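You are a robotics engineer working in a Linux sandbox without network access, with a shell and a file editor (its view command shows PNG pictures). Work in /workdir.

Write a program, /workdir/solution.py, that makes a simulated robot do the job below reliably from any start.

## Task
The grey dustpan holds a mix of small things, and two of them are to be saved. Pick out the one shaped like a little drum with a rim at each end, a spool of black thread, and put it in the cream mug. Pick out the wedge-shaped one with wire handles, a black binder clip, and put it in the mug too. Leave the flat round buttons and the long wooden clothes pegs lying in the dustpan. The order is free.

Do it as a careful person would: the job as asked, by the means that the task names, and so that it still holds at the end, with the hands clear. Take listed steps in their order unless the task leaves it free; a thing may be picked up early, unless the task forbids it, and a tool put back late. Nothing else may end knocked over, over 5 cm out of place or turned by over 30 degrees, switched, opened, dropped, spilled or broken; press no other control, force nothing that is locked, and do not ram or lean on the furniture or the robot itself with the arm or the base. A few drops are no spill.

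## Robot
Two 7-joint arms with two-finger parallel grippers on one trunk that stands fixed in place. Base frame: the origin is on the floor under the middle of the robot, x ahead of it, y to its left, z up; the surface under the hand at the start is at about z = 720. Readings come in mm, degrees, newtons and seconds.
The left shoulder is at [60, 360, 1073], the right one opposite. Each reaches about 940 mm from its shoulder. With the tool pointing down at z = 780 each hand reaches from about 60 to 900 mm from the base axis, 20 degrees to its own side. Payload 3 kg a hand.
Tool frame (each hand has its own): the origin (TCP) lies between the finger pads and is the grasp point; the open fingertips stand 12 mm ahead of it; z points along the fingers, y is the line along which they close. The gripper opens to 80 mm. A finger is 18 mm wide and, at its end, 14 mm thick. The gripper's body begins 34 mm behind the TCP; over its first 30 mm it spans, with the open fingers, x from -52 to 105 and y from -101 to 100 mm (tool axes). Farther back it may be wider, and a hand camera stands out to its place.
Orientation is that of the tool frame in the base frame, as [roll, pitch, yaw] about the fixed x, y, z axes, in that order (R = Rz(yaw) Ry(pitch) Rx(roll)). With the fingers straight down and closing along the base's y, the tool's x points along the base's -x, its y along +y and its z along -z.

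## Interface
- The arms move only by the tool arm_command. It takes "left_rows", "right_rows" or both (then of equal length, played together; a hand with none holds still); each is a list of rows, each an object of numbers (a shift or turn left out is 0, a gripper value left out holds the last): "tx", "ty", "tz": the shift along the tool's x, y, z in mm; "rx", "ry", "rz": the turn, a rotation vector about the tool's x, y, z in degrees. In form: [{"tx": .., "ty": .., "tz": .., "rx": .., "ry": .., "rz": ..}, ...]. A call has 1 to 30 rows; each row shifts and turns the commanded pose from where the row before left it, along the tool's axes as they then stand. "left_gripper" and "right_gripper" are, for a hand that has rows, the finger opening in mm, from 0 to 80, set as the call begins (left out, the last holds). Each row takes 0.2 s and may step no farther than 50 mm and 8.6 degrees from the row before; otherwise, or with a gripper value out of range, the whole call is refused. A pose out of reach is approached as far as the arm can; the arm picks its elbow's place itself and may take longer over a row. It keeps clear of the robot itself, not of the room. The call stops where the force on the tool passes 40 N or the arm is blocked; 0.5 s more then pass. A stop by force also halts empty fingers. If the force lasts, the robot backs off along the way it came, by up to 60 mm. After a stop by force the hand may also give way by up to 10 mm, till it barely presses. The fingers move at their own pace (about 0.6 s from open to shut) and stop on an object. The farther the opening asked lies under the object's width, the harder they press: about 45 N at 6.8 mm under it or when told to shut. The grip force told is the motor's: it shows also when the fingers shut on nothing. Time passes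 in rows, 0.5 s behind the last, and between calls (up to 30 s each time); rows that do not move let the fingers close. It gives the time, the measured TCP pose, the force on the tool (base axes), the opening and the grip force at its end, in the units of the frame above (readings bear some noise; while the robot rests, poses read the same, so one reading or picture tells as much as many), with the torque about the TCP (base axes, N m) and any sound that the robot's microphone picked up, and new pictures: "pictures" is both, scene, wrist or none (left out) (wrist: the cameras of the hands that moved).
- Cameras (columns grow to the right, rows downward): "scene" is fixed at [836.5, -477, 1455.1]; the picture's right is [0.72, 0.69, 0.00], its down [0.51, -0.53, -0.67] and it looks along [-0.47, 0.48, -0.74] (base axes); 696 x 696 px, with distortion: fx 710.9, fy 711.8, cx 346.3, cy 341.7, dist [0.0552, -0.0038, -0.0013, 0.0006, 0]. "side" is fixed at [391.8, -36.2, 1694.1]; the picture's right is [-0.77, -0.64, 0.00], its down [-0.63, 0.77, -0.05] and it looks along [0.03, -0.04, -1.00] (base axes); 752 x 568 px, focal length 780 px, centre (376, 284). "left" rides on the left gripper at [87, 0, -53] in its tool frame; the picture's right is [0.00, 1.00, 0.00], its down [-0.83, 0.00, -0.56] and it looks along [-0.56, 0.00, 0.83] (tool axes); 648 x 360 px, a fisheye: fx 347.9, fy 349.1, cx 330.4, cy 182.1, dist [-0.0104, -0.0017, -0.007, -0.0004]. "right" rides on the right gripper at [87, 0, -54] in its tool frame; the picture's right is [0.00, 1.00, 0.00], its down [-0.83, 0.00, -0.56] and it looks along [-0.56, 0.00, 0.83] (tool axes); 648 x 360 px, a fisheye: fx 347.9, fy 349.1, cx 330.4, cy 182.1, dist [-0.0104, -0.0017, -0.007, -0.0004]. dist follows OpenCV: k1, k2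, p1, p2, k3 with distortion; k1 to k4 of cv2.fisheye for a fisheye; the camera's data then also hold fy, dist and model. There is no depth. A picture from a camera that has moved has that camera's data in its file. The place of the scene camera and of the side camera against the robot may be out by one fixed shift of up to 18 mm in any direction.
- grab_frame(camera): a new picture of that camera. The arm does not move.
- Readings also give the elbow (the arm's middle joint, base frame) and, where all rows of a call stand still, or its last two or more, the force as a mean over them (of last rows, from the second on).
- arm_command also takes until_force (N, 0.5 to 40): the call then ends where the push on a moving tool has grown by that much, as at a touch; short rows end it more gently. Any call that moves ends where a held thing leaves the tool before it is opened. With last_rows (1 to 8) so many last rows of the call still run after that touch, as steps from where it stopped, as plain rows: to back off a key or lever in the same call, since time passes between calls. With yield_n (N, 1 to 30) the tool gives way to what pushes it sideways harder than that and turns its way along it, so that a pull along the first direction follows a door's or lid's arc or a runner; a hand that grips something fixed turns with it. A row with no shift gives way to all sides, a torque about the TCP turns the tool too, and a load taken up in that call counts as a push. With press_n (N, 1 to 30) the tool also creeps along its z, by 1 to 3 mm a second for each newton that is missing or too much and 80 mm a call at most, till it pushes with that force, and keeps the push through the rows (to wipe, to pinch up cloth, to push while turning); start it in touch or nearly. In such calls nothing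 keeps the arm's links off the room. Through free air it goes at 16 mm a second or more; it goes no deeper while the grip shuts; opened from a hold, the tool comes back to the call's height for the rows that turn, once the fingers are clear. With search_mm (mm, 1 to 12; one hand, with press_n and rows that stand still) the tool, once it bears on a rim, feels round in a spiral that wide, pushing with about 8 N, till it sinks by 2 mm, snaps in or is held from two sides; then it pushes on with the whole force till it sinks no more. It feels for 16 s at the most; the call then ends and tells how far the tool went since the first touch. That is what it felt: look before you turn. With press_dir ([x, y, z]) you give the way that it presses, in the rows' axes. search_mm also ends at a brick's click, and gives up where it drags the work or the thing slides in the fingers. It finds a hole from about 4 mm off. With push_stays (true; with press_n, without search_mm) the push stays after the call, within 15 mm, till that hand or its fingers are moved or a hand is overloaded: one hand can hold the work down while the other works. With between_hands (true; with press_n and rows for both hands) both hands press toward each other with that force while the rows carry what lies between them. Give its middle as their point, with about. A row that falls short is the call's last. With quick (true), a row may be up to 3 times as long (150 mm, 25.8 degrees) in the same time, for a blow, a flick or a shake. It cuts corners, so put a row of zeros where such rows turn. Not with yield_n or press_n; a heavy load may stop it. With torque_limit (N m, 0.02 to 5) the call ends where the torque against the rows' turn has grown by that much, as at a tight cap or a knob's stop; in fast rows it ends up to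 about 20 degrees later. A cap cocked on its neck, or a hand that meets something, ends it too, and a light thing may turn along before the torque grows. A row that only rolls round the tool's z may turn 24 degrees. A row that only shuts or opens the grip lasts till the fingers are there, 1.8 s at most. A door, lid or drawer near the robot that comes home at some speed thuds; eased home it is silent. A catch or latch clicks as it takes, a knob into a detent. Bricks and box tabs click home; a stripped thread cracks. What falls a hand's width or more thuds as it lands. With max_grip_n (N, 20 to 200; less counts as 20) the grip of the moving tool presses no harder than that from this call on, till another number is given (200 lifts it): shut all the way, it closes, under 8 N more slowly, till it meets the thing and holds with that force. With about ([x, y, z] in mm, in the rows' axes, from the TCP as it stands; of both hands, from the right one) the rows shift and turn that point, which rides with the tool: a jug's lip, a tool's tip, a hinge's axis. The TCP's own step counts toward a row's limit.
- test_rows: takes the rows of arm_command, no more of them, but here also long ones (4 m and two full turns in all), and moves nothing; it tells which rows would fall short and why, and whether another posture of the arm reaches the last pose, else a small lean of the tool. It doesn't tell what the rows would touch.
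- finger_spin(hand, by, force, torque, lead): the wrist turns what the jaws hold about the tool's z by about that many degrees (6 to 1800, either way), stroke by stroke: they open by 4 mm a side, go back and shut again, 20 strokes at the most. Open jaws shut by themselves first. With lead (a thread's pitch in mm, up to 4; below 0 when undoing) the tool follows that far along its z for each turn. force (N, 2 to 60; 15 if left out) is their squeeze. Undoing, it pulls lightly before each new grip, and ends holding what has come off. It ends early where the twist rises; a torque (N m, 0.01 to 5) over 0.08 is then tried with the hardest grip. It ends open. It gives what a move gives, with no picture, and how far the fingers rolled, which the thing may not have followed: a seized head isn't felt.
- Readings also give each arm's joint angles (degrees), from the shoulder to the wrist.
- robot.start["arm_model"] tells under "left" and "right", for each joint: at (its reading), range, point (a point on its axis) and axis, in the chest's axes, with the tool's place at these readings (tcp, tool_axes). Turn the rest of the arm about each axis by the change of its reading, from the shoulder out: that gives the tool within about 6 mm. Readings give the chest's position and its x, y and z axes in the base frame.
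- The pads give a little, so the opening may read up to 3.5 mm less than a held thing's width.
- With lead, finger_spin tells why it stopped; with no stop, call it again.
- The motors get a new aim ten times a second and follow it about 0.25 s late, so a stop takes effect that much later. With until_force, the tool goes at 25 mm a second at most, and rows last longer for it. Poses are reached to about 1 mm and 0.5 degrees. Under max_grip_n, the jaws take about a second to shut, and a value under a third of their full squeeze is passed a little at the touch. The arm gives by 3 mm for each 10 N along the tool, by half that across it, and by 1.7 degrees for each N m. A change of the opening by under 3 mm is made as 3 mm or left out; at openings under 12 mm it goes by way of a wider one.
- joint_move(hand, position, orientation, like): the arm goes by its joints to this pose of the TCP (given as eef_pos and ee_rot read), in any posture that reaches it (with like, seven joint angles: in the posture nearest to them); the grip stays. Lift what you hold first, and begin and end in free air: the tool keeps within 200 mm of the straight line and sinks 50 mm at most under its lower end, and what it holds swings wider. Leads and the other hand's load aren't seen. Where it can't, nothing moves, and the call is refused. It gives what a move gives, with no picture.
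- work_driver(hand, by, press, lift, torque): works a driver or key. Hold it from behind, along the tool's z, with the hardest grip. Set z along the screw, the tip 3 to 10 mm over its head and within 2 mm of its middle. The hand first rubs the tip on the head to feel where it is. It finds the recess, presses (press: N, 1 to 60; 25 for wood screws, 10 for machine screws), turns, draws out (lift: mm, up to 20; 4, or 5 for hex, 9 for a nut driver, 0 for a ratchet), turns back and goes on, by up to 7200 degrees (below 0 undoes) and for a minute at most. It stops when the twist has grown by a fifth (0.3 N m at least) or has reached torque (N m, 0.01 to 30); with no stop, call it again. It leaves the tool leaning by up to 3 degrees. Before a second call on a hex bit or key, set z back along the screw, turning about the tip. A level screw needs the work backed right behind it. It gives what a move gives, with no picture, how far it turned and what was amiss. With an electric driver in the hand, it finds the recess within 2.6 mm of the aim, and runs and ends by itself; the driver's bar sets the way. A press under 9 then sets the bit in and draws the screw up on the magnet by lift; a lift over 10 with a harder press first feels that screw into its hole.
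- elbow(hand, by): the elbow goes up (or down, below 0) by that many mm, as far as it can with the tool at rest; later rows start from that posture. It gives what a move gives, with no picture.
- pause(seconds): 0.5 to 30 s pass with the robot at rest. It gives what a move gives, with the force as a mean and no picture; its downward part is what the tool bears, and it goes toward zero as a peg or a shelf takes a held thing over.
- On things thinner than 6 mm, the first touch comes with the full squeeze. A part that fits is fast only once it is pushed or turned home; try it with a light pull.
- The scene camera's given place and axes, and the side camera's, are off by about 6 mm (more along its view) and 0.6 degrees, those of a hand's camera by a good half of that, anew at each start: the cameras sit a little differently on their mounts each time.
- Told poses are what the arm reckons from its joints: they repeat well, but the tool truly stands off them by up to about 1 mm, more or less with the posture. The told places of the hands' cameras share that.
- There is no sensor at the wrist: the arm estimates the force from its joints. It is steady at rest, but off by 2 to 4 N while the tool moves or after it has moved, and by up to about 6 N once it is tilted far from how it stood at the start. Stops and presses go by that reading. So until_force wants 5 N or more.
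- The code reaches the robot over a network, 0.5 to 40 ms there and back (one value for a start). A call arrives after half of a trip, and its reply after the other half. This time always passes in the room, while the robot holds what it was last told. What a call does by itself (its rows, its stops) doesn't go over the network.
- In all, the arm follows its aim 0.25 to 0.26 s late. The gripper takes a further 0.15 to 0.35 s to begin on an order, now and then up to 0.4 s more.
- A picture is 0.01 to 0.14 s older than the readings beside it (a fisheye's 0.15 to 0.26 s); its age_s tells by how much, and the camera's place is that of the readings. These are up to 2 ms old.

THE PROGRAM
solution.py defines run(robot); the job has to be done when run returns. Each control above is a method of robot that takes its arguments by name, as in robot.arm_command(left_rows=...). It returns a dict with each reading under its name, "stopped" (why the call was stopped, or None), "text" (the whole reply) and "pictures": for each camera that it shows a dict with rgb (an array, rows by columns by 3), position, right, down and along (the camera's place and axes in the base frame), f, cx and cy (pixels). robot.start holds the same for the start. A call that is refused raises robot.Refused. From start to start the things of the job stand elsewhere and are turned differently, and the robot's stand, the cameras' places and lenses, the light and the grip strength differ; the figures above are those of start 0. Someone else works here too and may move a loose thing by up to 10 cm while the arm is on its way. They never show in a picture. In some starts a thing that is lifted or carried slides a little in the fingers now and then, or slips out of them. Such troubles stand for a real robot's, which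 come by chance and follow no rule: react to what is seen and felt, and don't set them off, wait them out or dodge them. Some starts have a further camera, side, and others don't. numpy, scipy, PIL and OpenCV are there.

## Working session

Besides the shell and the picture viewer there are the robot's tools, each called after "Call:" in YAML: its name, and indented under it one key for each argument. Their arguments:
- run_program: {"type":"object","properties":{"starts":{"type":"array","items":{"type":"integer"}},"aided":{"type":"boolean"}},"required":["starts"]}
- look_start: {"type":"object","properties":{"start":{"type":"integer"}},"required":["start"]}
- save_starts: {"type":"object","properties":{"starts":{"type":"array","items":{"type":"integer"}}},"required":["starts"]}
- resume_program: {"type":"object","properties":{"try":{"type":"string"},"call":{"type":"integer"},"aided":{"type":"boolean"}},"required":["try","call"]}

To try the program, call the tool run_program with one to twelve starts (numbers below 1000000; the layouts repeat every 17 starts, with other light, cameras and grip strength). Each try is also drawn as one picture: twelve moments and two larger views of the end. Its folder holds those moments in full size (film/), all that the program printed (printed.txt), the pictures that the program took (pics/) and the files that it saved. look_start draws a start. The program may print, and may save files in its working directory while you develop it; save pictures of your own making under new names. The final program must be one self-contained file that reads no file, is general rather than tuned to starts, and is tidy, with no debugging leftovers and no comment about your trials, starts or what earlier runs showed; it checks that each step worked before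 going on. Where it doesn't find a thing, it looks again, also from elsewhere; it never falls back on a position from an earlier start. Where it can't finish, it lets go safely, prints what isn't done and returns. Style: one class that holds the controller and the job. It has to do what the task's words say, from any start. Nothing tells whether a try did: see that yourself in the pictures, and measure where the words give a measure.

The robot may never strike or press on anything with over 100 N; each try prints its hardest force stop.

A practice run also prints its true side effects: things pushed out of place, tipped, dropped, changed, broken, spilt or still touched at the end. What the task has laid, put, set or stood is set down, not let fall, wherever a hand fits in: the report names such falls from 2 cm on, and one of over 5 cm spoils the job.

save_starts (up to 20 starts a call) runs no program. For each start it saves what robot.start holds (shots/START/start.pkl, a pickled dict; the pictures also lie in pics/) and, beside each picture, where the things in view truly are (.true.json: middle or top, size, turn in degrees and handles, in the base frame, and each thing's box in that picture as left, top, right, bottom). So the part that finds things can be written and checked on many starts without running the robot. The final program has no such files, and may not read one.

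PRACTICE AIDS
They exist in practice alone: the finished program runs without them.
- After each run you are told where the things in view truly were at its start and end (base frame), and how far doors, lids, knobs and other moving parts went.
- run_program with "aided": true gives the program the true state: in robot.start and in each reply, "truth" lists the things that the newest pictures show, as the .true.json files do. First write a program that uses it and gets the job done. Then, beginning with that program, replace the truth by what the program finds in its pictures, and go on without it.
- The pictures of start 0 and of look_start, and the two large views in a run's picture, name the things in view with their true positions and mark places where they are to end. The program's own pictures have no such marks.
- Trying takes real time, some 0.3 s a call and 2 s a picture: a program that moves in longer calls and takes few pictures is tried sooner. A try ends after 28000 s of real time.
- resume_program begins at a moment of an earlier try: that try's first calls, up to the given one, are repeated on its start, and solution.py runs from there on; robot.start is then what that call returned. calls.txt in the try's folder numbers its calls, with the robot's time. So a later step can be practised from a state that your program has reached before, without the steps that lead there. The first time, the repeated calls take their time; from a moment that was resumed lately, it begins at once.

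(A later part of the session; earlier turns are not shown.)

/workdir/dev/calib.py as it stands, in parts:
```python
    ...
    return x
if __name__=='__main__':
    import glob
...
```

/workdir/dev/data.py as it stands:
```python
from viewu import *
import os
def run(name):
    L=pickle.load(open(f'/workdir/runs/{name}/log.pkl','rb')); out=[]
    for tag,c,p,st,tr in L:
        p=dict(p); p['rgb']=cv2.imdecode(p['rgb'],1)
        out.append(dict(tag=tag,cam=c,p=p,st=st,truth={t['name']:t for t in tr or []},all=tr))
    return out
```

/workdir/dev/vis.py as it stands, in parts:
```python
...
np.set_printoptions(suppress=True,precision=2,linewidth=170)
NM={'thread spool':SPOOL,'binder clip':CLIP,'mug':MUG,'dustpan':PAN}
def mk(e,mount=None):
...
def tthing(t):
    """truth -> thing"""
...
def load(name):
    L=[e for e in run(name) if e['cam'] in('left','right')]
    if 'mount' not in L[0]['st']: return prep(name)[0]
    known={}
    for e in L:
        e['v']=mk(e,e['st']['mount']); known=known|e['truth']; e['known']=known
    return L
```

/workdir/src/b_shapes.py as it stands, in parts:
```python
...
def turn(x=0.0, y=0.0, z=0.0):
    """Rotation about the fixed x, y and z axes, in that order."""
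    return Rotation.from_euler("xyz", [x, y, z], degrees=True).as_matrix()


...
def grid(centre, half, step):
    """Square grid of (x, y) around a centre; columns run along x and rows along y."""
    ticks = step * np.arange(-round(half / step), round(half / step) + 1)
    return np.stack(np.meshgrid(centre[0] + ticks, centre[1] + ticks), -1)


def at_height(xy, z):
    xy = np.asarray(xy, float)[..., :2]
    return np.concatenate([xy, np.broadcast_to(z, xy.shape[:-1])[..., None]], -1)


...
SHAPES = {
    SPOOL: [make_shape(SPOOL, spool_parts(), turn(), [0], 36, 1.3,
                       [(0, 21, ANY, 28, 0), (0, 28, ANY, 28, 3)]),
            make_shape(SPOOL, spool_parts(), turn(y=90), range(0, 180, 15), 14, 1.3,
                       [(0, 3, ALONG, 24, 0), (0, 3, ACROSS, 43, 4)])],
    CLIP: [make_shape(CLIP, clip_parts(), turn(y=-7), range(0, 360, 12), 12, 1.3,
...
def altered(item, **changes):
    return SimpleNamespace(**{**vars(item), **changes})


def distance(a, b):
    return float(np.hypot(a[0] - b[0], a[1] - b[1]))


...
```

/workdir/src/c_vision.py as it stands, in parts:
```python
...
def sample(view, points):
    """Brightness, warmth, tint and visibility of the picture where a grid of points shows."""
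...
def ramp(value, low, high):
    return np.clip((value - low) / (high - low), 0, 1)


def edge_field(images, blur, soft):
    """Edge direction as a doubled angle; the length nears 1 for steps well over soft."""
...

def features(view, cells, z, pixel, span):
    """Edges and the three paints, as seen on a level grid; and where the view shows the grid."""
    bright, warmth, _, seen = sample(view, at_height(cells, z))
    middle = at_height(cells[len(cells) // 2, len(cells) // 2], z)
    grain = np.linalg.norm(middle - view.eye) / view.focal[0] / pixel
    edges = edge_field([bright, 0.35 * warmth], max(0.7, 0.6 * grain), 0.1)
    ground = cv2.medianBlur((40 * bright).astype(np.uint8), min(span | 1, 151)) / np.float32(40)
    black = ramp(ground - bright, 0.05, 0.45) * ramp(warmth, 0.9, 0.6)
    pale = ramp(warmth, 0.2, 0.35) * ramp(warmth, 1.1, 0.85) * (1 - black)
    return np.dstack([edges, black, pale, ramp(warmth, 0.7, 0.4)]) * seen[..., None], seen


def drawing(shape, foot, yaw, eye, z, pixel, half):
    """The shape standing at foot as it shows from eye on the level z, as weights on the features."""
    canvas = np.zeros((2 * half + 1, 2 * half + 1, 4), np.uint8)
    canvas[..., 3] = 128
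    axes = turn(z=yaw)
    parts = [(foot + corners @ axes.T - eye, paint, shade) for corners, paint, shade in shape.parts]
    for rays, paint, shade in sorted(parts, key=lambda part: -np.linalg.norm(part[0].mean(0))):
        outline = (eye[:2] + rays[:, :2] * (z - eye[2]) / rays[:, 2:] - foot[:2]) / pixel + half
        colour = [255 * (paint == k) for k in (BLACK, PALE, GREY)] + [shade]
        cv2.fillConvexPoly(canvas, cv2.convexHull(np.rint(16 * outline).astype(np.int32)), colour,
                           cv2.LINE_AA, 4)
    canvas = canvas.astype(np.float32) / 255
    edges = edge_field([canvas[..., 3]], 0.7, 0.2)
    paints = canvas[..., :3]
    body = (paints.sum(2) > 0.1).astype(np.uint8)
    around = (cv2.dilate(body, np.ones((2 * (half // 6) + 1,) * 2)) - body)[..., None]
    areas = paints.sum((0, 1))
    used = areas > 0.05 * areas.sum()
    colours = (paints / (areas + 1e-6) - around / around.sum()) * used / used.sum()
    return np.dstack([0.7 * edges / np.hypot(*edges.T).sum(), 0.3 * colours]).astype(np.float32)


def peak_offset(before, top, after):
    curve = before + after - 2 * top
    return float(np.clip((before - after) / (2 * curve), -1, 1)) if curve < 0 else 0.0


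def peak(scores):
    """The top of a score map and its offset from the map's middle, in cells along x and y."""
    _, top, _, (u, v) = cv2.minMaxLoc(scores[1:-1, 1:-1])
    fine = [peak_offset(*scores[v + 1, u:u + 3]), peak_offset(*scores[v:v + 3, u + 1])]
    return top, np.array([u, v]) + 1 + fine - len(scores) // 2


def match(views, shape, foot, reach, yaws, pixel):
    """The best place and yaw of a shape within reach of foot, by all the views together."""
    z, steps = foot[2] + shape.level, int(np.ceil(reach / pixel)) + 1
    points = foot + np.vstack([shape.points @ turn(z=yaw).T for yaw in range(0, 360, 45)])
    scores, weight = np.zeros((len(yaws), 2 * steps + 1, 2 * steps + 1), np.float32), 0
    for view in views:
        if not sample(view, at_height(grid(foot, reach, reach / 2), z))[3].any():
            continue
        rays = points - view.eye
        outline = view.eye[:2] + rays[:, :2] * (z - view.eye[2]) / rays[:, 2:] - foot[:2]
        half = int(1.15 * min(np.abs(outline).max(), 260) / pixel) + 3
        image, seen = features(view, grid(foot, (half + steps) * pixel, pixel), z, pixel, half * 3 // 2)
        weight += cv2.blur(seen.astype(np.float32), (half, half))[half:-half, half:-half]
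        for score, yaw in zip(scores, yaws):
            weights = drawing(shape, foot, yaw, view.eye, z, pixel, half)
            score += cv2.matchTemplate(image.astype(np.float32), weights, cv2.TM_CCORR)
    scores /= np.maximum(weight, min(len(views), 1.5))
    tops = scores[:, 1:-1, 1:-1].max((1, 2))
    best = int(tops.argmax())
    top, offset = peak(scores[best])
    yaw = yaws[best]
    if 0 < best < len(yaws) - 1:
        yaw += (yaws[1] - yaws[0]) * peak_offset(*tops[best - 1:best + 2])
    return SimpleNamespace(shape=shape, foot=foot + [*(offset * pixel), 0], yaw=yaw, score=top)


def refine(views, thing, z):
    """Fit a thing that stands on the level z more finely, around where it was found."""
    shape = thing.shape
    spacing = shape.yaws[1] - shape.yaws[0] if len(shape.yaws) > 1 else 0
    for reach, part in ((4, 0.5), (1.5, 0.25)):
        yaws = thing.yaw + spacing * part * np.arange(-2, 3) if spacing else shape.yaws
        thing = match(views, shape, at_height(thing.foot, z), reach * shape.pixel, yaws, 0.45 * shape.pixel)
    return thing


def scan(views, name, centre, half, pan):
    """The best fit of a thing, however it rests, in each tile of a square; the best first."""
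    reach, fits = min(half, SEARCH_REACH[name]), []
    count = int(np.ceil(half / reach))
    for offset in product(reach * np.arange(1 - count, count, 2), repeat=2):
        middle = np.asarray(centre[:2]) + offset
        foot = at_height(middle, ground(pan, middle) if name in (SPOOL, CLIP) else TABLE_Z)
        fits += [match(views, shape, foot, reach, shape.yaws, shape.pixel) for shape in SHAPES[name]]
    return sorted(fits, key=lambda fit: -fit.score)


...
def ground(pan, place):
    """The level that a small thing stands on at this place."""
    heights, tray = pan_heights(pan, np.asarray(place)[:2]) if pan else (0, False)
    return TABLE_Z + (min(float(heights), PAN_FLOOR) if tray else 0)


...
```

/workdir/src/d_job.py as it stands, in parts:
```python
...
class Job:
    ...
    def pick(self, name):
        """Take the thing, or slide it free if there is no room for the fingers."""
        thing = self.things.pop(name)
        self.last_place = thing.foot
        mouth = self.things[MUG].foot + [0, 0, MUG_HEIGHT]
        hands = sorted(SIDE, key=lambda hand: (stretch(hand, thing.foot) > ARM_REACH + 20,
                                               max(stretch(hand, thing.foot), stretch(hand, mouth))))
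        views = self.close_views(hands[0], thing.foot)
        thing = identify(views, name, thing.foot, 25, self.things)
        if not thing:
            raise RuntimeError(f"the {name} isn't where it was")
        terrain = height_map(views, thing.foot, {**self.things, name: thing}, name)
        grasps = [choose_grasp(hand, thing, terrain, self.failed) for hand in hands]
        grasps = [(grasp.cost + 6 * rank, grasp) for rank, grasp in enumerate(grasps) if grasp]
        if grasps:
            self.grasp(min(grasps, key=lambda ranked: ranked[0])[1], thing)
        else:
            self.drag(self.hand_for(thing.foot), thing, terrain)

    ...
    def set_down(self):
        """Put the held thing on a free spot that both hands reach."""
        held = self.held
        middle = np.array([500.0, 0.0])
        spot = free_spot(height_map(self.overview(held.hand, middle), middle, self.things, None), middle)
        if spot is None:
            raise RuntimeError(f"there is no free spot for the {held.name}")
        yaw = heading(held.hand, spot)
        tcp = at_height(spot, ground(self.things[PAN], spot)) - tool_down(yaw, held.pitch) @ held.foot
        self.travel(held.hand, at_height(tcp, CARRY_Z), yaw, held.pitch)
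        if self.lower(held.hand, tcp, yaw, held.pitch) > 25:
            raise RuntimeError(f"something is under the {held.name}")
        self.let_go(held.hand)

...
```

View /workdir/dev/m.png

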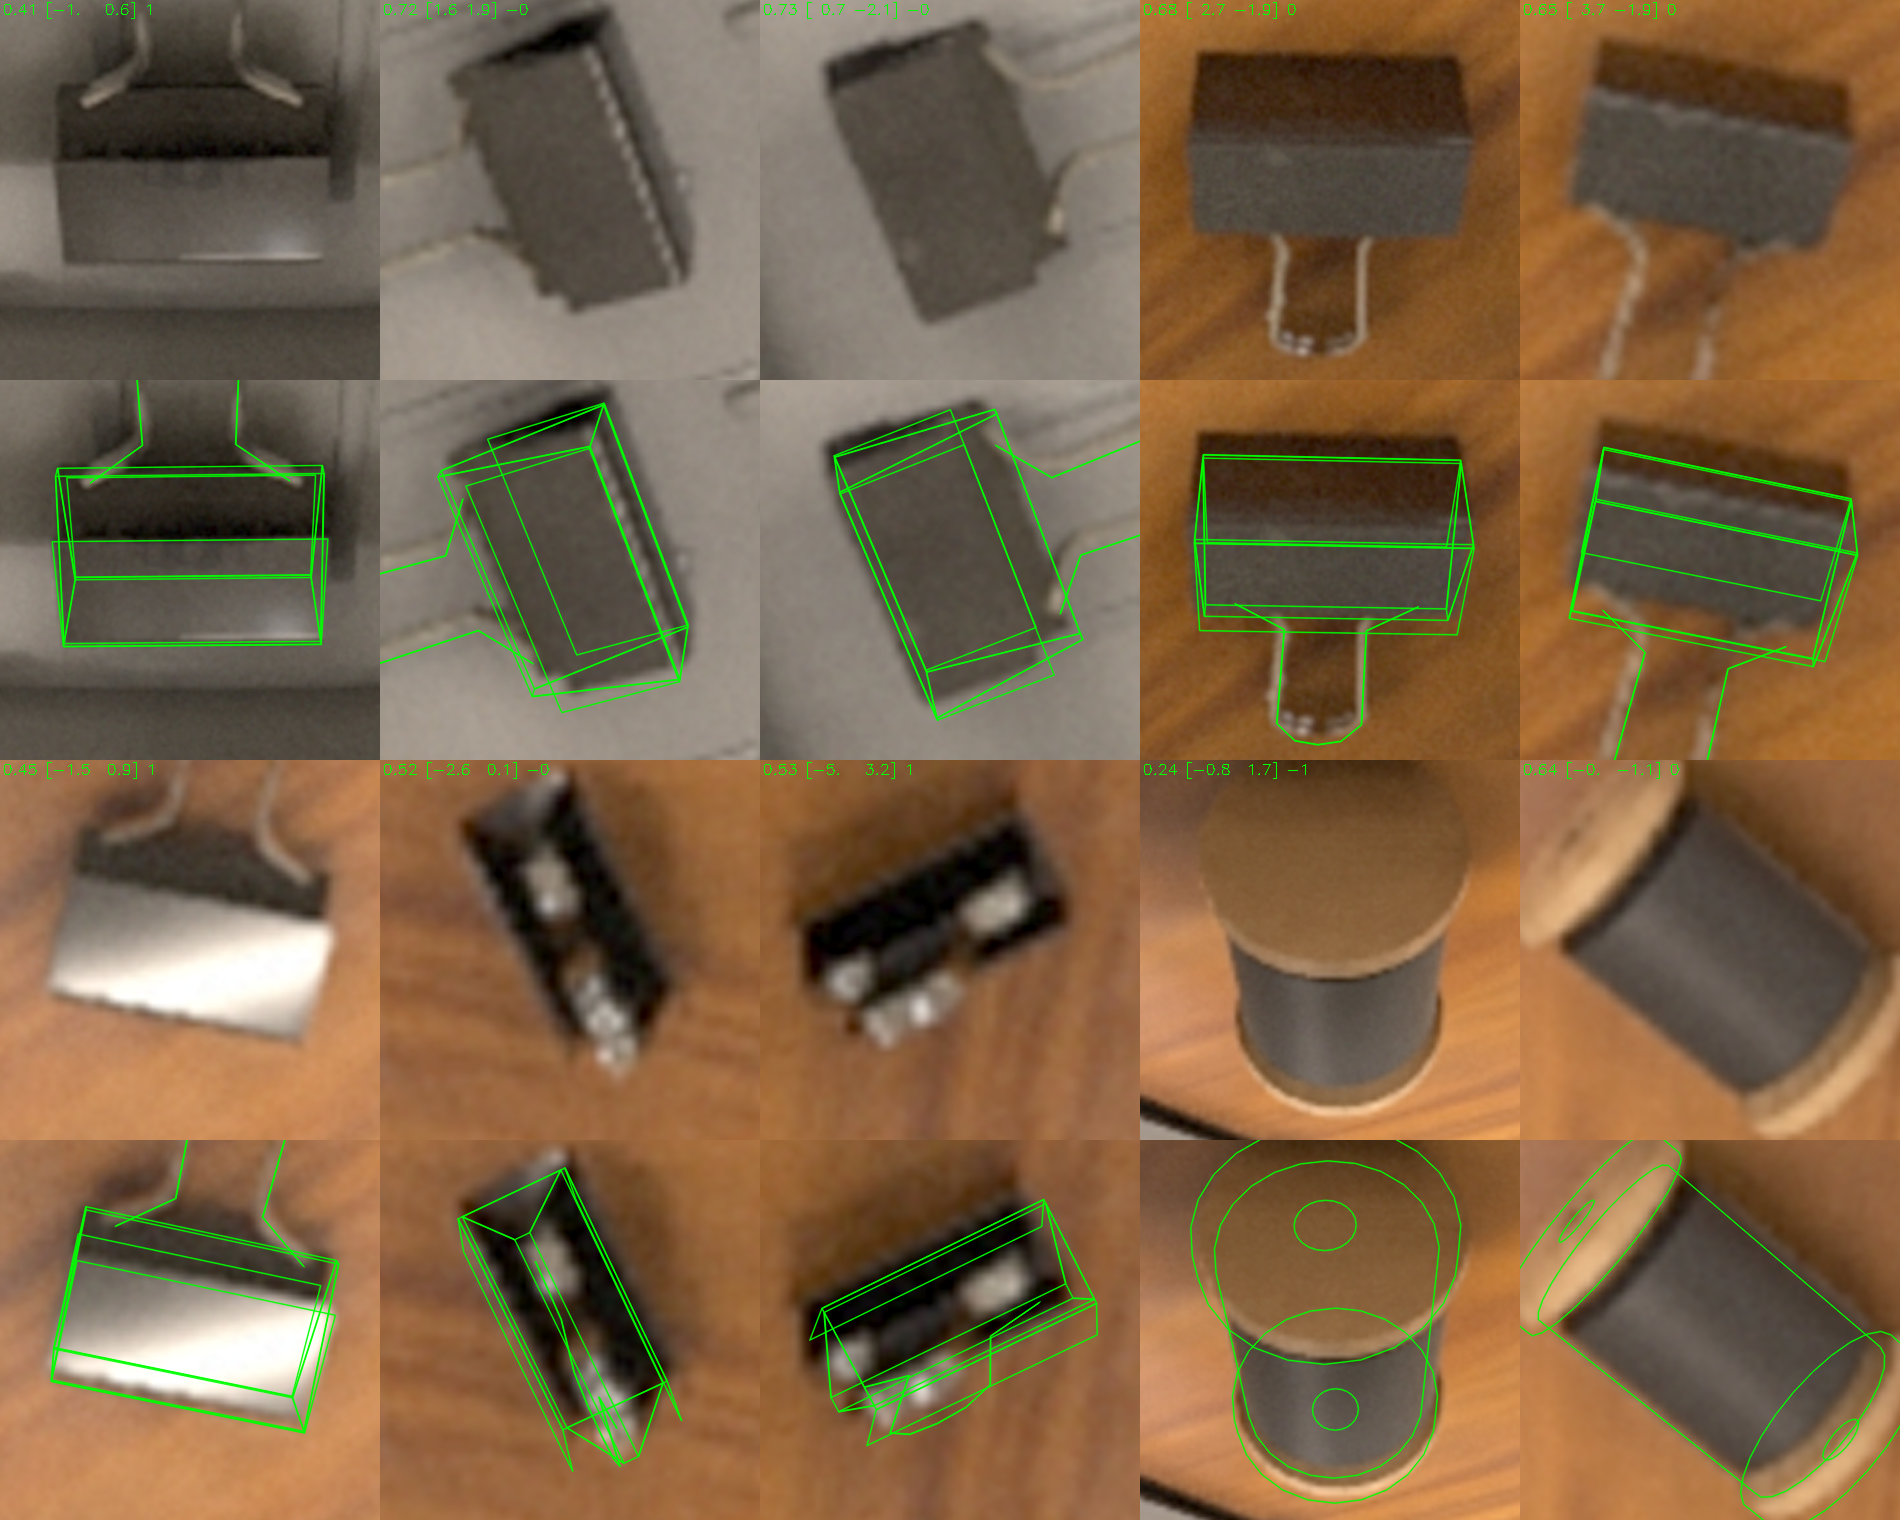

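```bash
cd /workdir && python3 - <<'E'
C='src/c_vision.py'; s=open(C).read()
a=s.index('def features'); b=s.index('def drawing')
s=s[:a]+'''def features(view, cells, z, pixel, span):
    """Edges and the three paints, as seen on a level grid; and where the view shows the grid."""
    bright, warmth, _, seen = sample(view, at_height(cells, z))
    middle = at_height(cells[len(cells) // 2, len(cells) // 2], z)
    grain = np.linalg.norm(middle - view.eye) / view.focal[0] / pixel
    edges = edge_field([bright, 0.35 * warmth], max(0.7, 0.6 * grain), 0.1)
    ground_bright, ground_warmth = (
        cv2.medianBlur(np.clip(40 * layer, 0, 255).astype(np.uint8), min(span | 1, 151)) / np.float32(40)
        for layer in (bright, warmth))
    black = np.maximum(ramp(ground_bright - bright, 0.05, 0.45) * ramp(warmth, 0.9, 0.6),
                       ramp(ground_warmth - warmth, 0.4, 0.7) * ramp(warmth, 0.55, 0.35) * ramp(bright - ground_bright, 0.6, 0.2))
    pale = ramp(warmth, 0.2, 0.35) * ramp(warmth, 1.1, 0.85) * (1 - black)
    return np.dstack([edges, black, pale, ramp(warmth, 0.7, 0.4)]) * seen[..., None], seen


'''+s[b:]
a=s.index('def match('); b=s.index('def scan(')
s=s[:a]+'''def match(views, shape, foot, reach, yaws, pixel):
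    """The best place and yaw of a shape within reach of foot, by all the views together.

    The score is the share of the drawing that the pictures bear out; shown tells in how many
    views' worth the shape can be seen there.
    """
    z, steps = foot[2] + shape.level, int(np.ceil(reach / pixel)) + 1
    points = foot + np.vstack([shape.points @ turn(z=yaw).T for yaw in range(0, 360, 45)])
    scores = np.zeros((len(yaws), 2 * steps + 1, 2 * steps + 1), np.float32)
    shown = np.zeros_like(scores[0])
    for view in views:
        if not sample(view, at_height(grid(foot, reach + 20, reach / 4 + 5), z))[3].any():
            continue
        rays = points - view.eye
        outline = view.eye[:2] + rays[:, :2] * (z - view.eye[2]) / rays[:, 2:] - foot[:2]
        half = int(1.15 * min(np.abs(outline).max(), 260) / pixel) + 3
        image, seen = features(view, grid(foot, (half + steps) * pixel, pixel), z, pixel, half * 3 // 2)
        image, spread = np.float32(image), 0
        for score, yaw in zip(scores, yaws):
            weights = drawing(shape, foot, yaw, view.eye, z, pixel, half)
            score += cv2.matchTemplate(image, weights, cv2.TM_CCORR)
            spread = spread + np.hypot(weights[..., 0], weights[..., 1])
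        shown += cv2.matchTemplate(np.float32(seen), spread / spread.sum(), cv2.TM_CCORR)
    scores /= np.maximum(shown, 0.6 * len(views))
    tops = scores[:, 1:-1, 1:-1].max((1, 2))
    best = int(tops.argmax())
    top, offset = peak(scores[best])
    yaw = yaws[best]
    if 0 < best < len(yaws) - 1:
        yaw += (yaws[1] - yaws[0]) * peak_offset(*tops[best - 1:best + 2])
    return SimpleNamespace(shape=shape, foot=foot + [*(offset * pixel), 0], yaw=yaw, score=top,
                           shown=float(shown[steps, steps]))


def refine(views, thing, z):
    """Fit a thing that stands on the level z more finely, in each view by itself, and average."""
    shape = thing.shape
    spacing = shape.yaws[1] - shape.yaws[0] if len(shape.yaws) > 1 else 0
    yaws = thing.yaw + 0.35 * spacing * np.arange(-2, 3) if spacing else shape.yaws
    fits = [match([view], shape, at_height(thing.foot, z), 3.5 * shape.pixel, yaws, 0.45 * shape.pixel)
            for view in views]
    weights = np.array([fit.shown for fit in fits]) + 1e-6
    foot, yaw, score = (np.average([vars(fit)[key] for fit in fits], 0, weights) for key in ("foot", "yaw", "score"))
    return altered(thing, foot=foot, yaw=yaw, score=score * min(1, weights.sum() / (0.6 * len(views))))


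'''+s[b:]
open(C,'w').write(s)
E
cd dev && cat > bench.py <<'E'
from vis import *
from multiprocessing import Pool
cv2.setNumThreads(1)
def groups(L):
    out=[];i=0
    while i<len(L):
        t=L[i]['tag']
        n={'overview':2,'close_views':3}.get(t,1)
        out.append((t,i,L[i:i+n])); i+=n
    return out
def aimpoint(E):
    if E[0]['tag']=='overview':
        v=E[0]['v']; a=v.axes[:,2]; return (v.eye+a*(720-v.eye[2])/a[2])[:2]
    return np.mean([e['v'].tcp[:2] for e in E],0)
def inpan(e):
    return tthing(e['known']['dustpan']) if 'dustpan' in e['known'] else None
def work(r):
    L=load(r); seen=set(); out=[]
    for tag,i,E in groups(L):
        if tag not in('overview','close_views') or E[0]['st']['load'] is not None: continue
        c=aimpoint(E); K=E[-1]['known']; V=[e['v'] for e in E]; pan=inpan(E[-1])
        for tn in ('binder clip','thread spool'):
            if tn not in K: continue
            t=tthing(K[tn]); n=NM[tn]; half=165 if tag=='overview' else 25
            inside=np.abs(t.foot[:2]-c).max()<half and any(tn in e['truth'] for e in E)
            key=(tag,n,E[0]['cam'],*np.round(c/60),*np.round(t.foot[:2]/30)*inside)
            if key in seen: continue
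            seen.add(key)
            fits=[refine(V,f,ground(pan,f.foot)) for f in scan(V,n,c,half,pan)[:5]]
            fits.sort(key=lambda f:-f.score); idx=lambda f:[id(x) for x in SHAPES[n]].index(id(f.shape))
            tr=[f for f in fits if distance(f.foot,t.foot)<25]; fa=[f for f in fits if distance(f.foot,t.foot)>=25]
            o=f'{r[4:]}:{i} {tag[:4]} {n[:5]} '
            if inside: o+=f'TRUE k{t.k} '+(' '.join('k%d %.2f'%(idx(f),f.score) for f in tr)+' e%.1f y%.0f'%(distance(tr[0].foot,t.foot),(tr[0].yaw-t.yaw+180)%360-180) if tr else 'MISSED')
            if fa:
                near=min(K.values(),key=lambda k:distance(k['centre'],fa[0].foot))
                o+=' | false k%d %.2f %s %s'%(idx(fa[0]),fa[0].score,np.round(fa[0].foot[:2]),near['name'][:7] if distance(near['centre'],fa[0].foot)<70 else '')
            if inside or (fa and fa[0].score>.38): out.append(o)
    return out
if __name__=='__main__':
    with Pool(2) as p:
        for o in p.imap(work,sys.argv[1:]): print('\n'.join(o),flush=True)
E
export OMP_NUM_THREADS=1 OPENBLAS_NUM_THREADS=1; time python3 bench.py 007_start10 007_start11 007_start4 007_start7
```

```text
start10:0 over binde TRUE k0 k0 0.53 k1 0.39 k2 0.30 e0.5 y0 | false k0 0.43 [513. 256.] 
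start10:0 over spool TRUE k0 k0 0.74 e1.0 y0 | false k1 0.35 [707. 261.] 
start10:4 clos binde TRUE k0 k0 0.63 k1 0.34 k2 0.33 e1.0 y1
start10:10 over binde TRUE k0 k0 0.69 k0 0.61 k1 0.39 k1 0.39 e1.2 y1 | false k2 0.47 [580. 115.] thread 
start10:10 over spool TRUE k0 k0 0.74 e1.7 y0 | false k1 0.31 [406. 164.] binder 
start10:12 clos binde TRUE k0 k0 0.60 k1 0.39 k2 0.29 e1.6 y1
start10:16 over binde TRUE k1 k1 0.52 e3.8 y-179 | false k2 0.48 [584. 109.] thread 
start10:21 over binde  | false k0 0.42 [502.  38.] 
start10:26 over binde  | false k0 0.44 [501.  38.] 
start10:36 over binde TRUE k1 k1 0.49 k0 0.40 e6.0 y179 | false k2 0.44 [ 403. -115.] tape di
start10:36 over spool TRUE k0 k0 0.76 e0.5 y0 | false k0 0.22 [391.  -9.] tape di
start10:38 over binde  | false k0 0.44 [508. 255.] 
start10:40 clos binde  | false k2 0.39 [700. 264.] 
start10:43 over binde  | false k2 0.43 [587. 121.] thread 
start10:43 over spool TRUE k0 k0 0.78 k1 0.26 e2.5 y0 | false k1 0.29 [699. 253.] 
start10:48 over binde  | false k2 0.43 [701. 264.] 
start10:48 over spool TRUE k0 k0 0.74 e1.9 y0 | false k1 0.29 [690.  21.] clothes
start10:78 clos spool TRUE k0 k0 0.74 k1 0.18 e1.0 y0
start10:124 over spool TRUE k0 k0 0.75 e0.7 y0 | false k1 0.32 [706. 262.] 
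start10:126 clos spool TRUE k0 k0 0.75 k1 0.18 e1.7 y0
start11:0 over binde TRUE k0 k0 0.54 k1 0.38 e0.3 y0 | false k0 0.40 [508. 207.] 
start11:0 over spool TRUE k0 k0 0.75 e1.4 y0 | false k1 0.34 [706. -19.] clothes
start11:2 over binde  | false k0 0.43 [504.  -8.] 
start11:4 clos binde TRUE k0 k0 0.63 k1 0.34 k2 0.32 e0.6 y-0
start11:8 over binde TRUE k0 k0 0.56 k1 0.41 e0.1 y0 | false k2 0.42 [578. 133.] 
start11:8 over spool TRUE k0 k0 0.70 e1.5 y0 | false k1 0.31 [701. -15.] clothes
start11:86 clos spool TRUE k0 k0 0.75 k1 0.19 e0.5 y0
start11:90 over binde TRUE k0 k0 0.57 k1 0.38 e0.4 y-0 | false k2 0.43 [577. 133.] 
start11:90 over spool TRUE k0 k0 0.76 e0.2 y0 | false k1 0.27 [707. -13.] clothes
start11:126 over binde  | false k0 0.61 [ 530. -344.] thread 
start11:126 over spool TRUE k1 k1 0.62 k0 0.26 e0.6 y-1 | false k0 0.20 [ 510. -439.] 
start11:128 clos binde  | false k0 0.61 [ 529. -343.] thread 
start11:128 clos spool TRUE k1 k1 0.64 k0 0.25 e0.5 y-0
start11:132 over binde  | false k0 0.63 [ 529. -343.] thread 
start11:132 over spool TRUE k1 k1 0.61 k0 0.28 e0.4 y-0 | false k0 0.20 [ 511. -440.] 
start11:134 over binde  | false k0 0.63 [ 526. -338.] thread 
start11:134 over spool TRUE k1 k1 0.68 k0 0.25 e2.1 y-1 | false k1 0.21 [ 520. -438.] 
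start4:0 over binde TRUE k0 k0 0.61 k0 0.61 k1 0.42 k1 0.41 e1.4 y0 | false k2 0.38 [650. 266.] 
start4:0 over spool TRUE k0 k0 0.76 e1.9 y0 | false k1 0.30 [649. 258.] 
start4:2 over binde  | false k2 0.39 [771. -33.] mug
start4:6 over binde  | false k0 0.41 [ 467. -389.] 
start4:8 over binde  | false k0 0.47 [451.  45.] 
start4:10 over binde  | false k2 0.48 [326.   8.] tape di
start4:12 over binde  | false k0 0.39 [450. 261.] 
start4:14 over binde  | false k0 0.40 [ 464. -390.] 
start4:20 clos binde TRUE k0 k0 0.64 k1 0.37 k2 0.29 e0.9 y-0
start4:24 over binde TRUE k0 k1 0.39 e2.4 y2 | false k2 0.41 [528. 182.] 
start4:24 over spool TRUE k0 k0 0.72 e1.7 y0 | false k1 0.31 [650. 255.] 
start4:34 over binde TRUE k0 k0 0.61 k0 0.59 k2 0.42 k1 0.35 k1 0.34 e1.5 y-2
start4:36 clos binde TRUE k0 k0 0.65 k1 0.39 k2 0.37 e0.4 y-1
start4:40 over binde TRUE k1 k2 0.48 k1 0.46 k1 0.46 e8.3 y-91 | false k2 0.41 [472.  44.] 
start4:42 clos binde TRUE k1 k1 0.49 k0 0.37 k2 0.34 e4.3 y-2
start4:45 over binde TRUE k1 k1 0.49 k0 0.39 e4.6 y-2 | false k1 0.45 [347.  -1.] tape di
start4:50 over binde TRUE k1 k1 0.54 k0 0.51 e5.3 y-1 | false k0 0.41 [453.  37.] 
start4:95 clos spool TRUE k0 k0 0.74 k1 0.18 e0.8 y0
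start4:99 over binde  | false k2 0.44 [526. 183.] 
start4:99 over spool TRUE k0 k0 0.76 e1.8 y0 | false k1 0.32 [655. 261.] 
start4:105 over spool TRUE k0 k0 0.77 e2.2 y0 | false k1 0.29 [457.  46.] button
start4:107 clos spool TRUE k0 k0 0.74 k1 0.19 e1.4 y0
start4:113 clos spool TRUE k0 k0 0.75 k1 0.19 e1.3 y0
start4:123 over binde  | false k2 0.47 [367.   5.] tape di
start4:123 over spool TRUE k0 k0 0.74 k1 0.19 e1.9 y0 | false k1 0.32 [659. 263.] 
start4:165 over spool TRUE k0 k0 0.75 k1 0.19 e1.2 y0 | false k1 0.33 [660. 263.] 
start4:167 clos spool TRUE k0 k0 0.74 k1 0.19 e0.6 y0
start7:0 over binde TRUE k0 k0 0.55 k0 0.54 k1 0.37 e1.3 y-0 | false k0 0.42 [509. 256.] 
start7:0 over spool TRUE k0 k0 0.75 e1.1 y0 | false k1 0.35 [510.  48.] button
start7:4 clos binde TRUE k0 k0 0.64 k2 0.34 k1 0.34 e0.7 y-0
start7:8 over binde TRUE k0 k0 0.54 k1 0.40 e1.0 y0 | false k2 0.44 [580. 183.] 
start7:8 over spool TRUE k0 k0 0.73 e1.6 y0 | false k1 0.27 [704. 249.] 
start7:59 clos spool TRUE k0 k0 0.76 k1 0.19 e0.3 y0
start7:63 over binde  | false k2 0.44 [578. 182.] 
start7:75 over spool TRUE k0 k0 0.78 e0.7 y0 | false k1 0.33 [510.  46.] button
start7:77 clos spool TRUE k0 k0 0.74 k1 0.19 e0.3 y0
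start7:83 clos spool TRUE k0 k0 0.73 k1 0.19 e0.4 y0
start7:87 over binde  | false k2 0.45 [579. 181.] clothes
start7:87 over spool TRUE k0 k0 0.74 k1 0.23 e1.6 y0 | false k1 0.34 [708.  40.] 
start7:89 clos spool TRUE k0 k0 0.71 k1 0.18 e0.7 y0
start7:95 clos spool TRUE k0 k0 0.73 k1 0.18 e0.7 y0
start7:99 over binde  | false k2 0.47 [579. 182.] clothes
start7:99 over spool TRUE k0 k0 0.78 e1.2 y0 | false k1 0.34 [707.  39.] 
start7:101 clos spool TRUE k0 k0 0.76 k1 0.20 e0.6 y0
start7:105 over binde  | false k2 0.41 [578. 182.] clothes
start7:105 over spool TRUE k0 k0 0.79 k1 0.23 e0.6 y0 | false k1 0.33 [510.  46.] button
start7:123 over spool TRUE k0 k0 0.77 e0.5 y0 | false k1 0.33 [511.  46.] button
start7:125 clos spool TRUE k0 k0 0.75 k1 0.19 e0.4 y0
start7:135 over spool TRUE k0 k0 0.76 e1.1 y0 | false k1 0.31 [510. 247.] 
real	4m22.575s
user	7m31.496s
sys	0m2.098s
```

```bash
cd /workdir/runs && for s in 4 7 11; do echo == $s; grep -n 'pause' 007_start$s/calls.txt; grep 'move.*gap [1-3][0-9]\.\|move.*gap 0\.\|GRASP' 007_start$s/log.txt | grep -v 'GRASP.*width.: 28\|430\. ' | cut -c1-130 | head -24; done; ls 007_start4 007_start4/film | head -30
```

```text
== 4
89:89 238.0 s pause
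106:106 285.6 s pause
145.4 GRASP {'hand': 'right', 'tcp': [614.7, 188.6, 739.6], 'yaw': -0.8, 'pitch': 12, 'width': 32, 'opening': 46, 'cost': 2.5}
198.4 GRASP {'hand': 'right', 'tcp': [614.4, 189.0, 739.6], 'yaw': -0.4, 'pitch': 12, 'width': 32, 'opening': 46, 'cost': 2.5}
217.1 right move [613.2 190.4 885. ] None 0.0 err 0.8 0.0 gap 31.3 F [0.9, -0.2, 1.7]  
220.7 right move [ 762.2 -108.8  885. ] 20 0 err 1.3 0.4 gap 31.3 F [0.0, -0.9, 0.8]  
224.4 right move [ 762.2 -108.9  830. ] 20 0 err 0.6 0.2 gap 31.3 F [-1.4, 1.3, 0.6]  
226.2 right move [ 762.6 -108.9  885. ] None 0.0 err 0.8 0.0 gap 31.3 F [0.4, 0.0, -0.1]  
228.9 right move [706.8 -95.  967.4] -25 -14 err 0.7 0.2 gap 31.3 F [-0.7, 0.0, -0.6]  
232.5 right move [ 728.1 -154.8  967.4] 65 -14 err 0.3 0.4 gap 31.3 F [-0.7, -0.3, 1.4]  
266.4 GRASP {'hand': 'right', 'tcp': [540.4, -121.8, 734.5], 'yaw': -3.7, 'pitch': 0, 'width': 32, 'opening': 46, 'cost': 0.5}
== 7
136:136 318.3 s pause
54.1 GRASP {'hand': 'left', 'tcp': [666.3, 189.8, 738.0], 'yaw': 0.0, 'pitch': 0, 'width': 32, 'opening': 46, 'cost': 0.4}
97.6 GRASP {'hand': 'left', 'tcp': [666.5, 189.7, 738.0], 'yaw': 0.3, 'pitch': 0, 'width': 32, 'opening': 46, 'cost': 0.4}
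141.6 GRASP {'hand': 'left', 'tcp': [666.3, 189.7, 738.0], 'yaw': 0.1, 'pitch': 0, 'width': 32, 'opening': 46, 'cost': 0.4}
159.5 left move [664.8 190.  885. ] None 0.0 err 1.1 0.0 gap 31.3 F [-0.9, -0.3, 0.7]  
163.6 left move [ 605.3 -226.1  885. ] -47 8 err 1.4 0.2 gap 31.3 F [-0.8, -0.7, 0.7]  
167.3 left move [ 605.4 -225.   831.1] -47 8 err 0.6 0.2 gap 31.3 F [-1.9, 1.2, 1.2]  
169.0 left move [ 605.3 -225.3  885. ] None 0.0 err 0.9 0.0 gap 31.3 F [-1.3, -0.1, 1.2]  
171.8 left move [ 522.4 -213.4  960.1] -2 -7 err 0.6 0.2 gap 31.3 F [-1.7, -0.2, 1.4]  
175.3 left move [ 599.6 -141.3  960.1] -92 -7 err 1.0 0.5 gap 31.3 F [-1.1, -1.2, 1.3]  
180.6 left move [ 575.2 -142.5  967.4] 3 -14 err 0.3 0.3 gap 31.3 F [-1.4, -0.5, 0.2]  
184.2 left move [617.5 -95.2 967.4] -87 -14 err 0.5 0.2 gap 31.1 F [-2.6, -0.5, 1.6]  
188.2 left move [ 607.1 -226.1  885. ] -47 8 err 0.9 0.4 gap 31.1 F [-0.5, -0.2, 1.2]  
191.7 left move [ 605.  -224.6  831.1] -47 8 err 1.0 0.3 gap 31.1 F [-1.7, -1.5, 0.3]  
193.5 left move [ 605.2 -225.5  885. ] None 0.0 err 0.6 0.0 gap 31.1 F [-0.7, -0.4, 0.9]  
196.2 left move [ 522.  -213.   960.1] -2 -7 err 0.9 0.3 gap 31.1 F [-1.8, -1.0, 0.7]  
199.7 left move [ 599.2 -141.   960.1] -92 -7 err 0.7 0.4 gap 31.1 F [-1.4, -1.2, 0.5]  
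205.0 left move [ 575.2 -142.5  967.4] 3 -14 err 0.9 0.4 gap 31.1 F [-1.8, -0.9, 0.5]  
208.6 left move [617.5 -95.2 967.4] -87 -14 err 0.4 0.5 gap 31.1 F [-2.3, -1.0, 0.4]  
212.8 left move [ 606.4 -226.6  885. ] -47 8 err 1.1 0.5 gap 31.1 F [-0.8, 0.2, 1.0]  
216.2 left move [ 605.1 -225.2  831.1] -47 8 err 0.5 0.1 gap 31.1 F [-1.3, -0.3, -0.2]  
218.0 left move [ 605.4 -225.2  885. ] None 0.0 err 0.8 0.0 gap 31.1 F [-0.9, -0.8, 1.0]  
220.7 left move [ 522.  -213.5  960.1] -2 -7 err 0.9 0.2 gap 31.1 F [-1.3, -0.6, 0.4]  
224.2 left move [ 599.3 -141.5  960.1] -92 -7 err 0.7 0.5 gap 31.1 F [-2.0, -1.0, 0.6]  
229.6 left move [ 575.2 -142.5  967.4] 3 -14 err 0.6 0.5 gap 31.1 F [-1.7, -1.1, 0.7]  
== 11
319:319 921.8 s pause
56.6 GRASP {'hand': 'left', 'tcp': [666.2, 138.4, 738.0], 'yaw': -0.7, 'pitch': 0, 'width': 32, 'opening': 46, 'cost': 0.4}
100.8 GRASP {'hand': 'left', 'tcp': [665.9, 140.5, 738.0], 'yaw': 1.2, 'pitch': 0, 'width': 32, 'opening': 46, 'cost': 0.4}
144.1 GRASP {'hand': 'left', 'tcp': [665.7, 140.7, 738.0], 'yaw': 1.0, 'pitch': 0, 'width': 32, 'opening': 46, 'cost': 0.4}
185.9 GRASP {'hand': 'left', 'tcp': [666.2, 141.0, 738.0], 'yaw': 0.9, 'pitch': 0, 'width': 32, 'opening': 46, 'cost': 0.4}
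228.0 GRASP {'hand': 'left', 'tcp': [665.9, 140.7, 738.0], 'yaw': 1.3, 'pitch': 0, 'width': 32, 'opening': 46, 'cost': 0.4}
270.5 GRASP {'hand': 'left', 'tcp': [666.1, 140.7, 738.0], 'yaw': 0.3, 'pitch': 0, 'width': 32, 'opening': 46, 'cost': 0.4}
312.1 GRASP {'hand': 'left', 'tcp': [666.2, 140.8, 738.0], 'yaw': 0.1, 'pitch': 0, 'width': 32, 'opening': 46, 'cost': 0.4}
352.9 GRASP {'hand': 'left', 'tcp': [665.9, 138.8, 738.0], 'yaw': -0.2, 'pitch': 0, 'width': 32, 'opening': 46, 'cost': 0.4}
394.0 GRASP {'hand': 'left', 'tcp': [666.0, 141.0, 738.0], 'yaw': 0.4, 'pitch': 0, 'width': 32, 'opening': 46, 'cost': 0.4}
436.3 GRASP {'hand': 'left', 'tcp': [666.2, 140.5, 738.0], 'yaw': 0.1, 'pitch': 0, 'width': 32, 'opening': 46, 'cost': 0.4}
478.1 GRASP {'hand': 'left', 'tcp': [666.4, 141.1, 738.0], 'yaw': 0.8, 'pitch': 0, 'width': 32, 'opening': 46, 'cost': 0.4}
519.1 GRASP {'hand': 'left', 'tcp': [665.9, 138.7, 738.0], 'yaw': 0.0, 'pitch': 0, 'width': 32, 'opening': 46, 'cost': 0.4}
560.4 GRASP {'hand': 'left', 'tcp': [666.1, 140.4, 738.0], 'yaw': 0.3, 'pitch': 0, 'width': 32, 'opening': 46, 'cost': 0.4}
601.5 GRASP {'hand': 'left', 'tcp': [665.8, 139.5, 738.0], 'yaw': -1.0, 'pitch': 0, 'width': 32, 'opening': 46, 'cost': 0.4}
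861.5 right move [598.3  64.9 885. ] None 0.0 err 0.5 0.0 gap 27.6 F [-0.5, 0.0, 0.5]  
863.9 right move [629.7 -90.2 885. ] 25 0 err 0.4 0.4 gap 27.6 F [0.6, -1.3, 2.1]  
867.4 right move [629.1 -87.9 830. ] 25 0 err 0.7 0.1 gap 27.6 F [0.4, 0.5, 2.4]  
869.3 right move [628.7 -87.7 885. ] None 0.0 err 0.8 0.0 gap 27.6 F [1.2, -1.0, -0.5]  
872.0 right move [589.2 -71.8 967.4] -19 -14 err 0.8 0.3 gap 27.6 F [-1.5, -1.0, 2.1]  
875.6 right move [ 616.6 -129.   967.4] 71 -14 err 0.5 0.1 gap 27.6 F [0.4, -0.5, 1.2]  
882.1 right move [ 578.9 -122.1  967.4] -24 -14 err 0.8 0.2 gap 27.6 F [1.2, 1.3, 1.0]  
885.7 right move [ 602.1 -181.1  967.4] 66 -14 err 0.7 0.5 gap 27.6 F [1.1, 0.4, 1.9]  
890.6 right move [575.2 142.5 967.4] -3 -14 err 1.2 0.7 gap 27.6 F [-0.8, -0.7, 1.7]  
894.2 right move [617.5  95.2 967.4] 87 -14 err 0.7 0.8 gap 27.6 F [0.0, 1.0, 1.6]  
007_start4:
calls.txt
film
film.png
log.pkl
log.txt
pics
printed.txt
solution.py

007_start4/film:
00_0s.png
01_58s.png
02_90s.png
03_136s.png
04_209s.png
05_276s.png
06_420s.png
07_536s.png
08_740s.png
09_1022s.png
10_1137s.png
11_1319s.png
```

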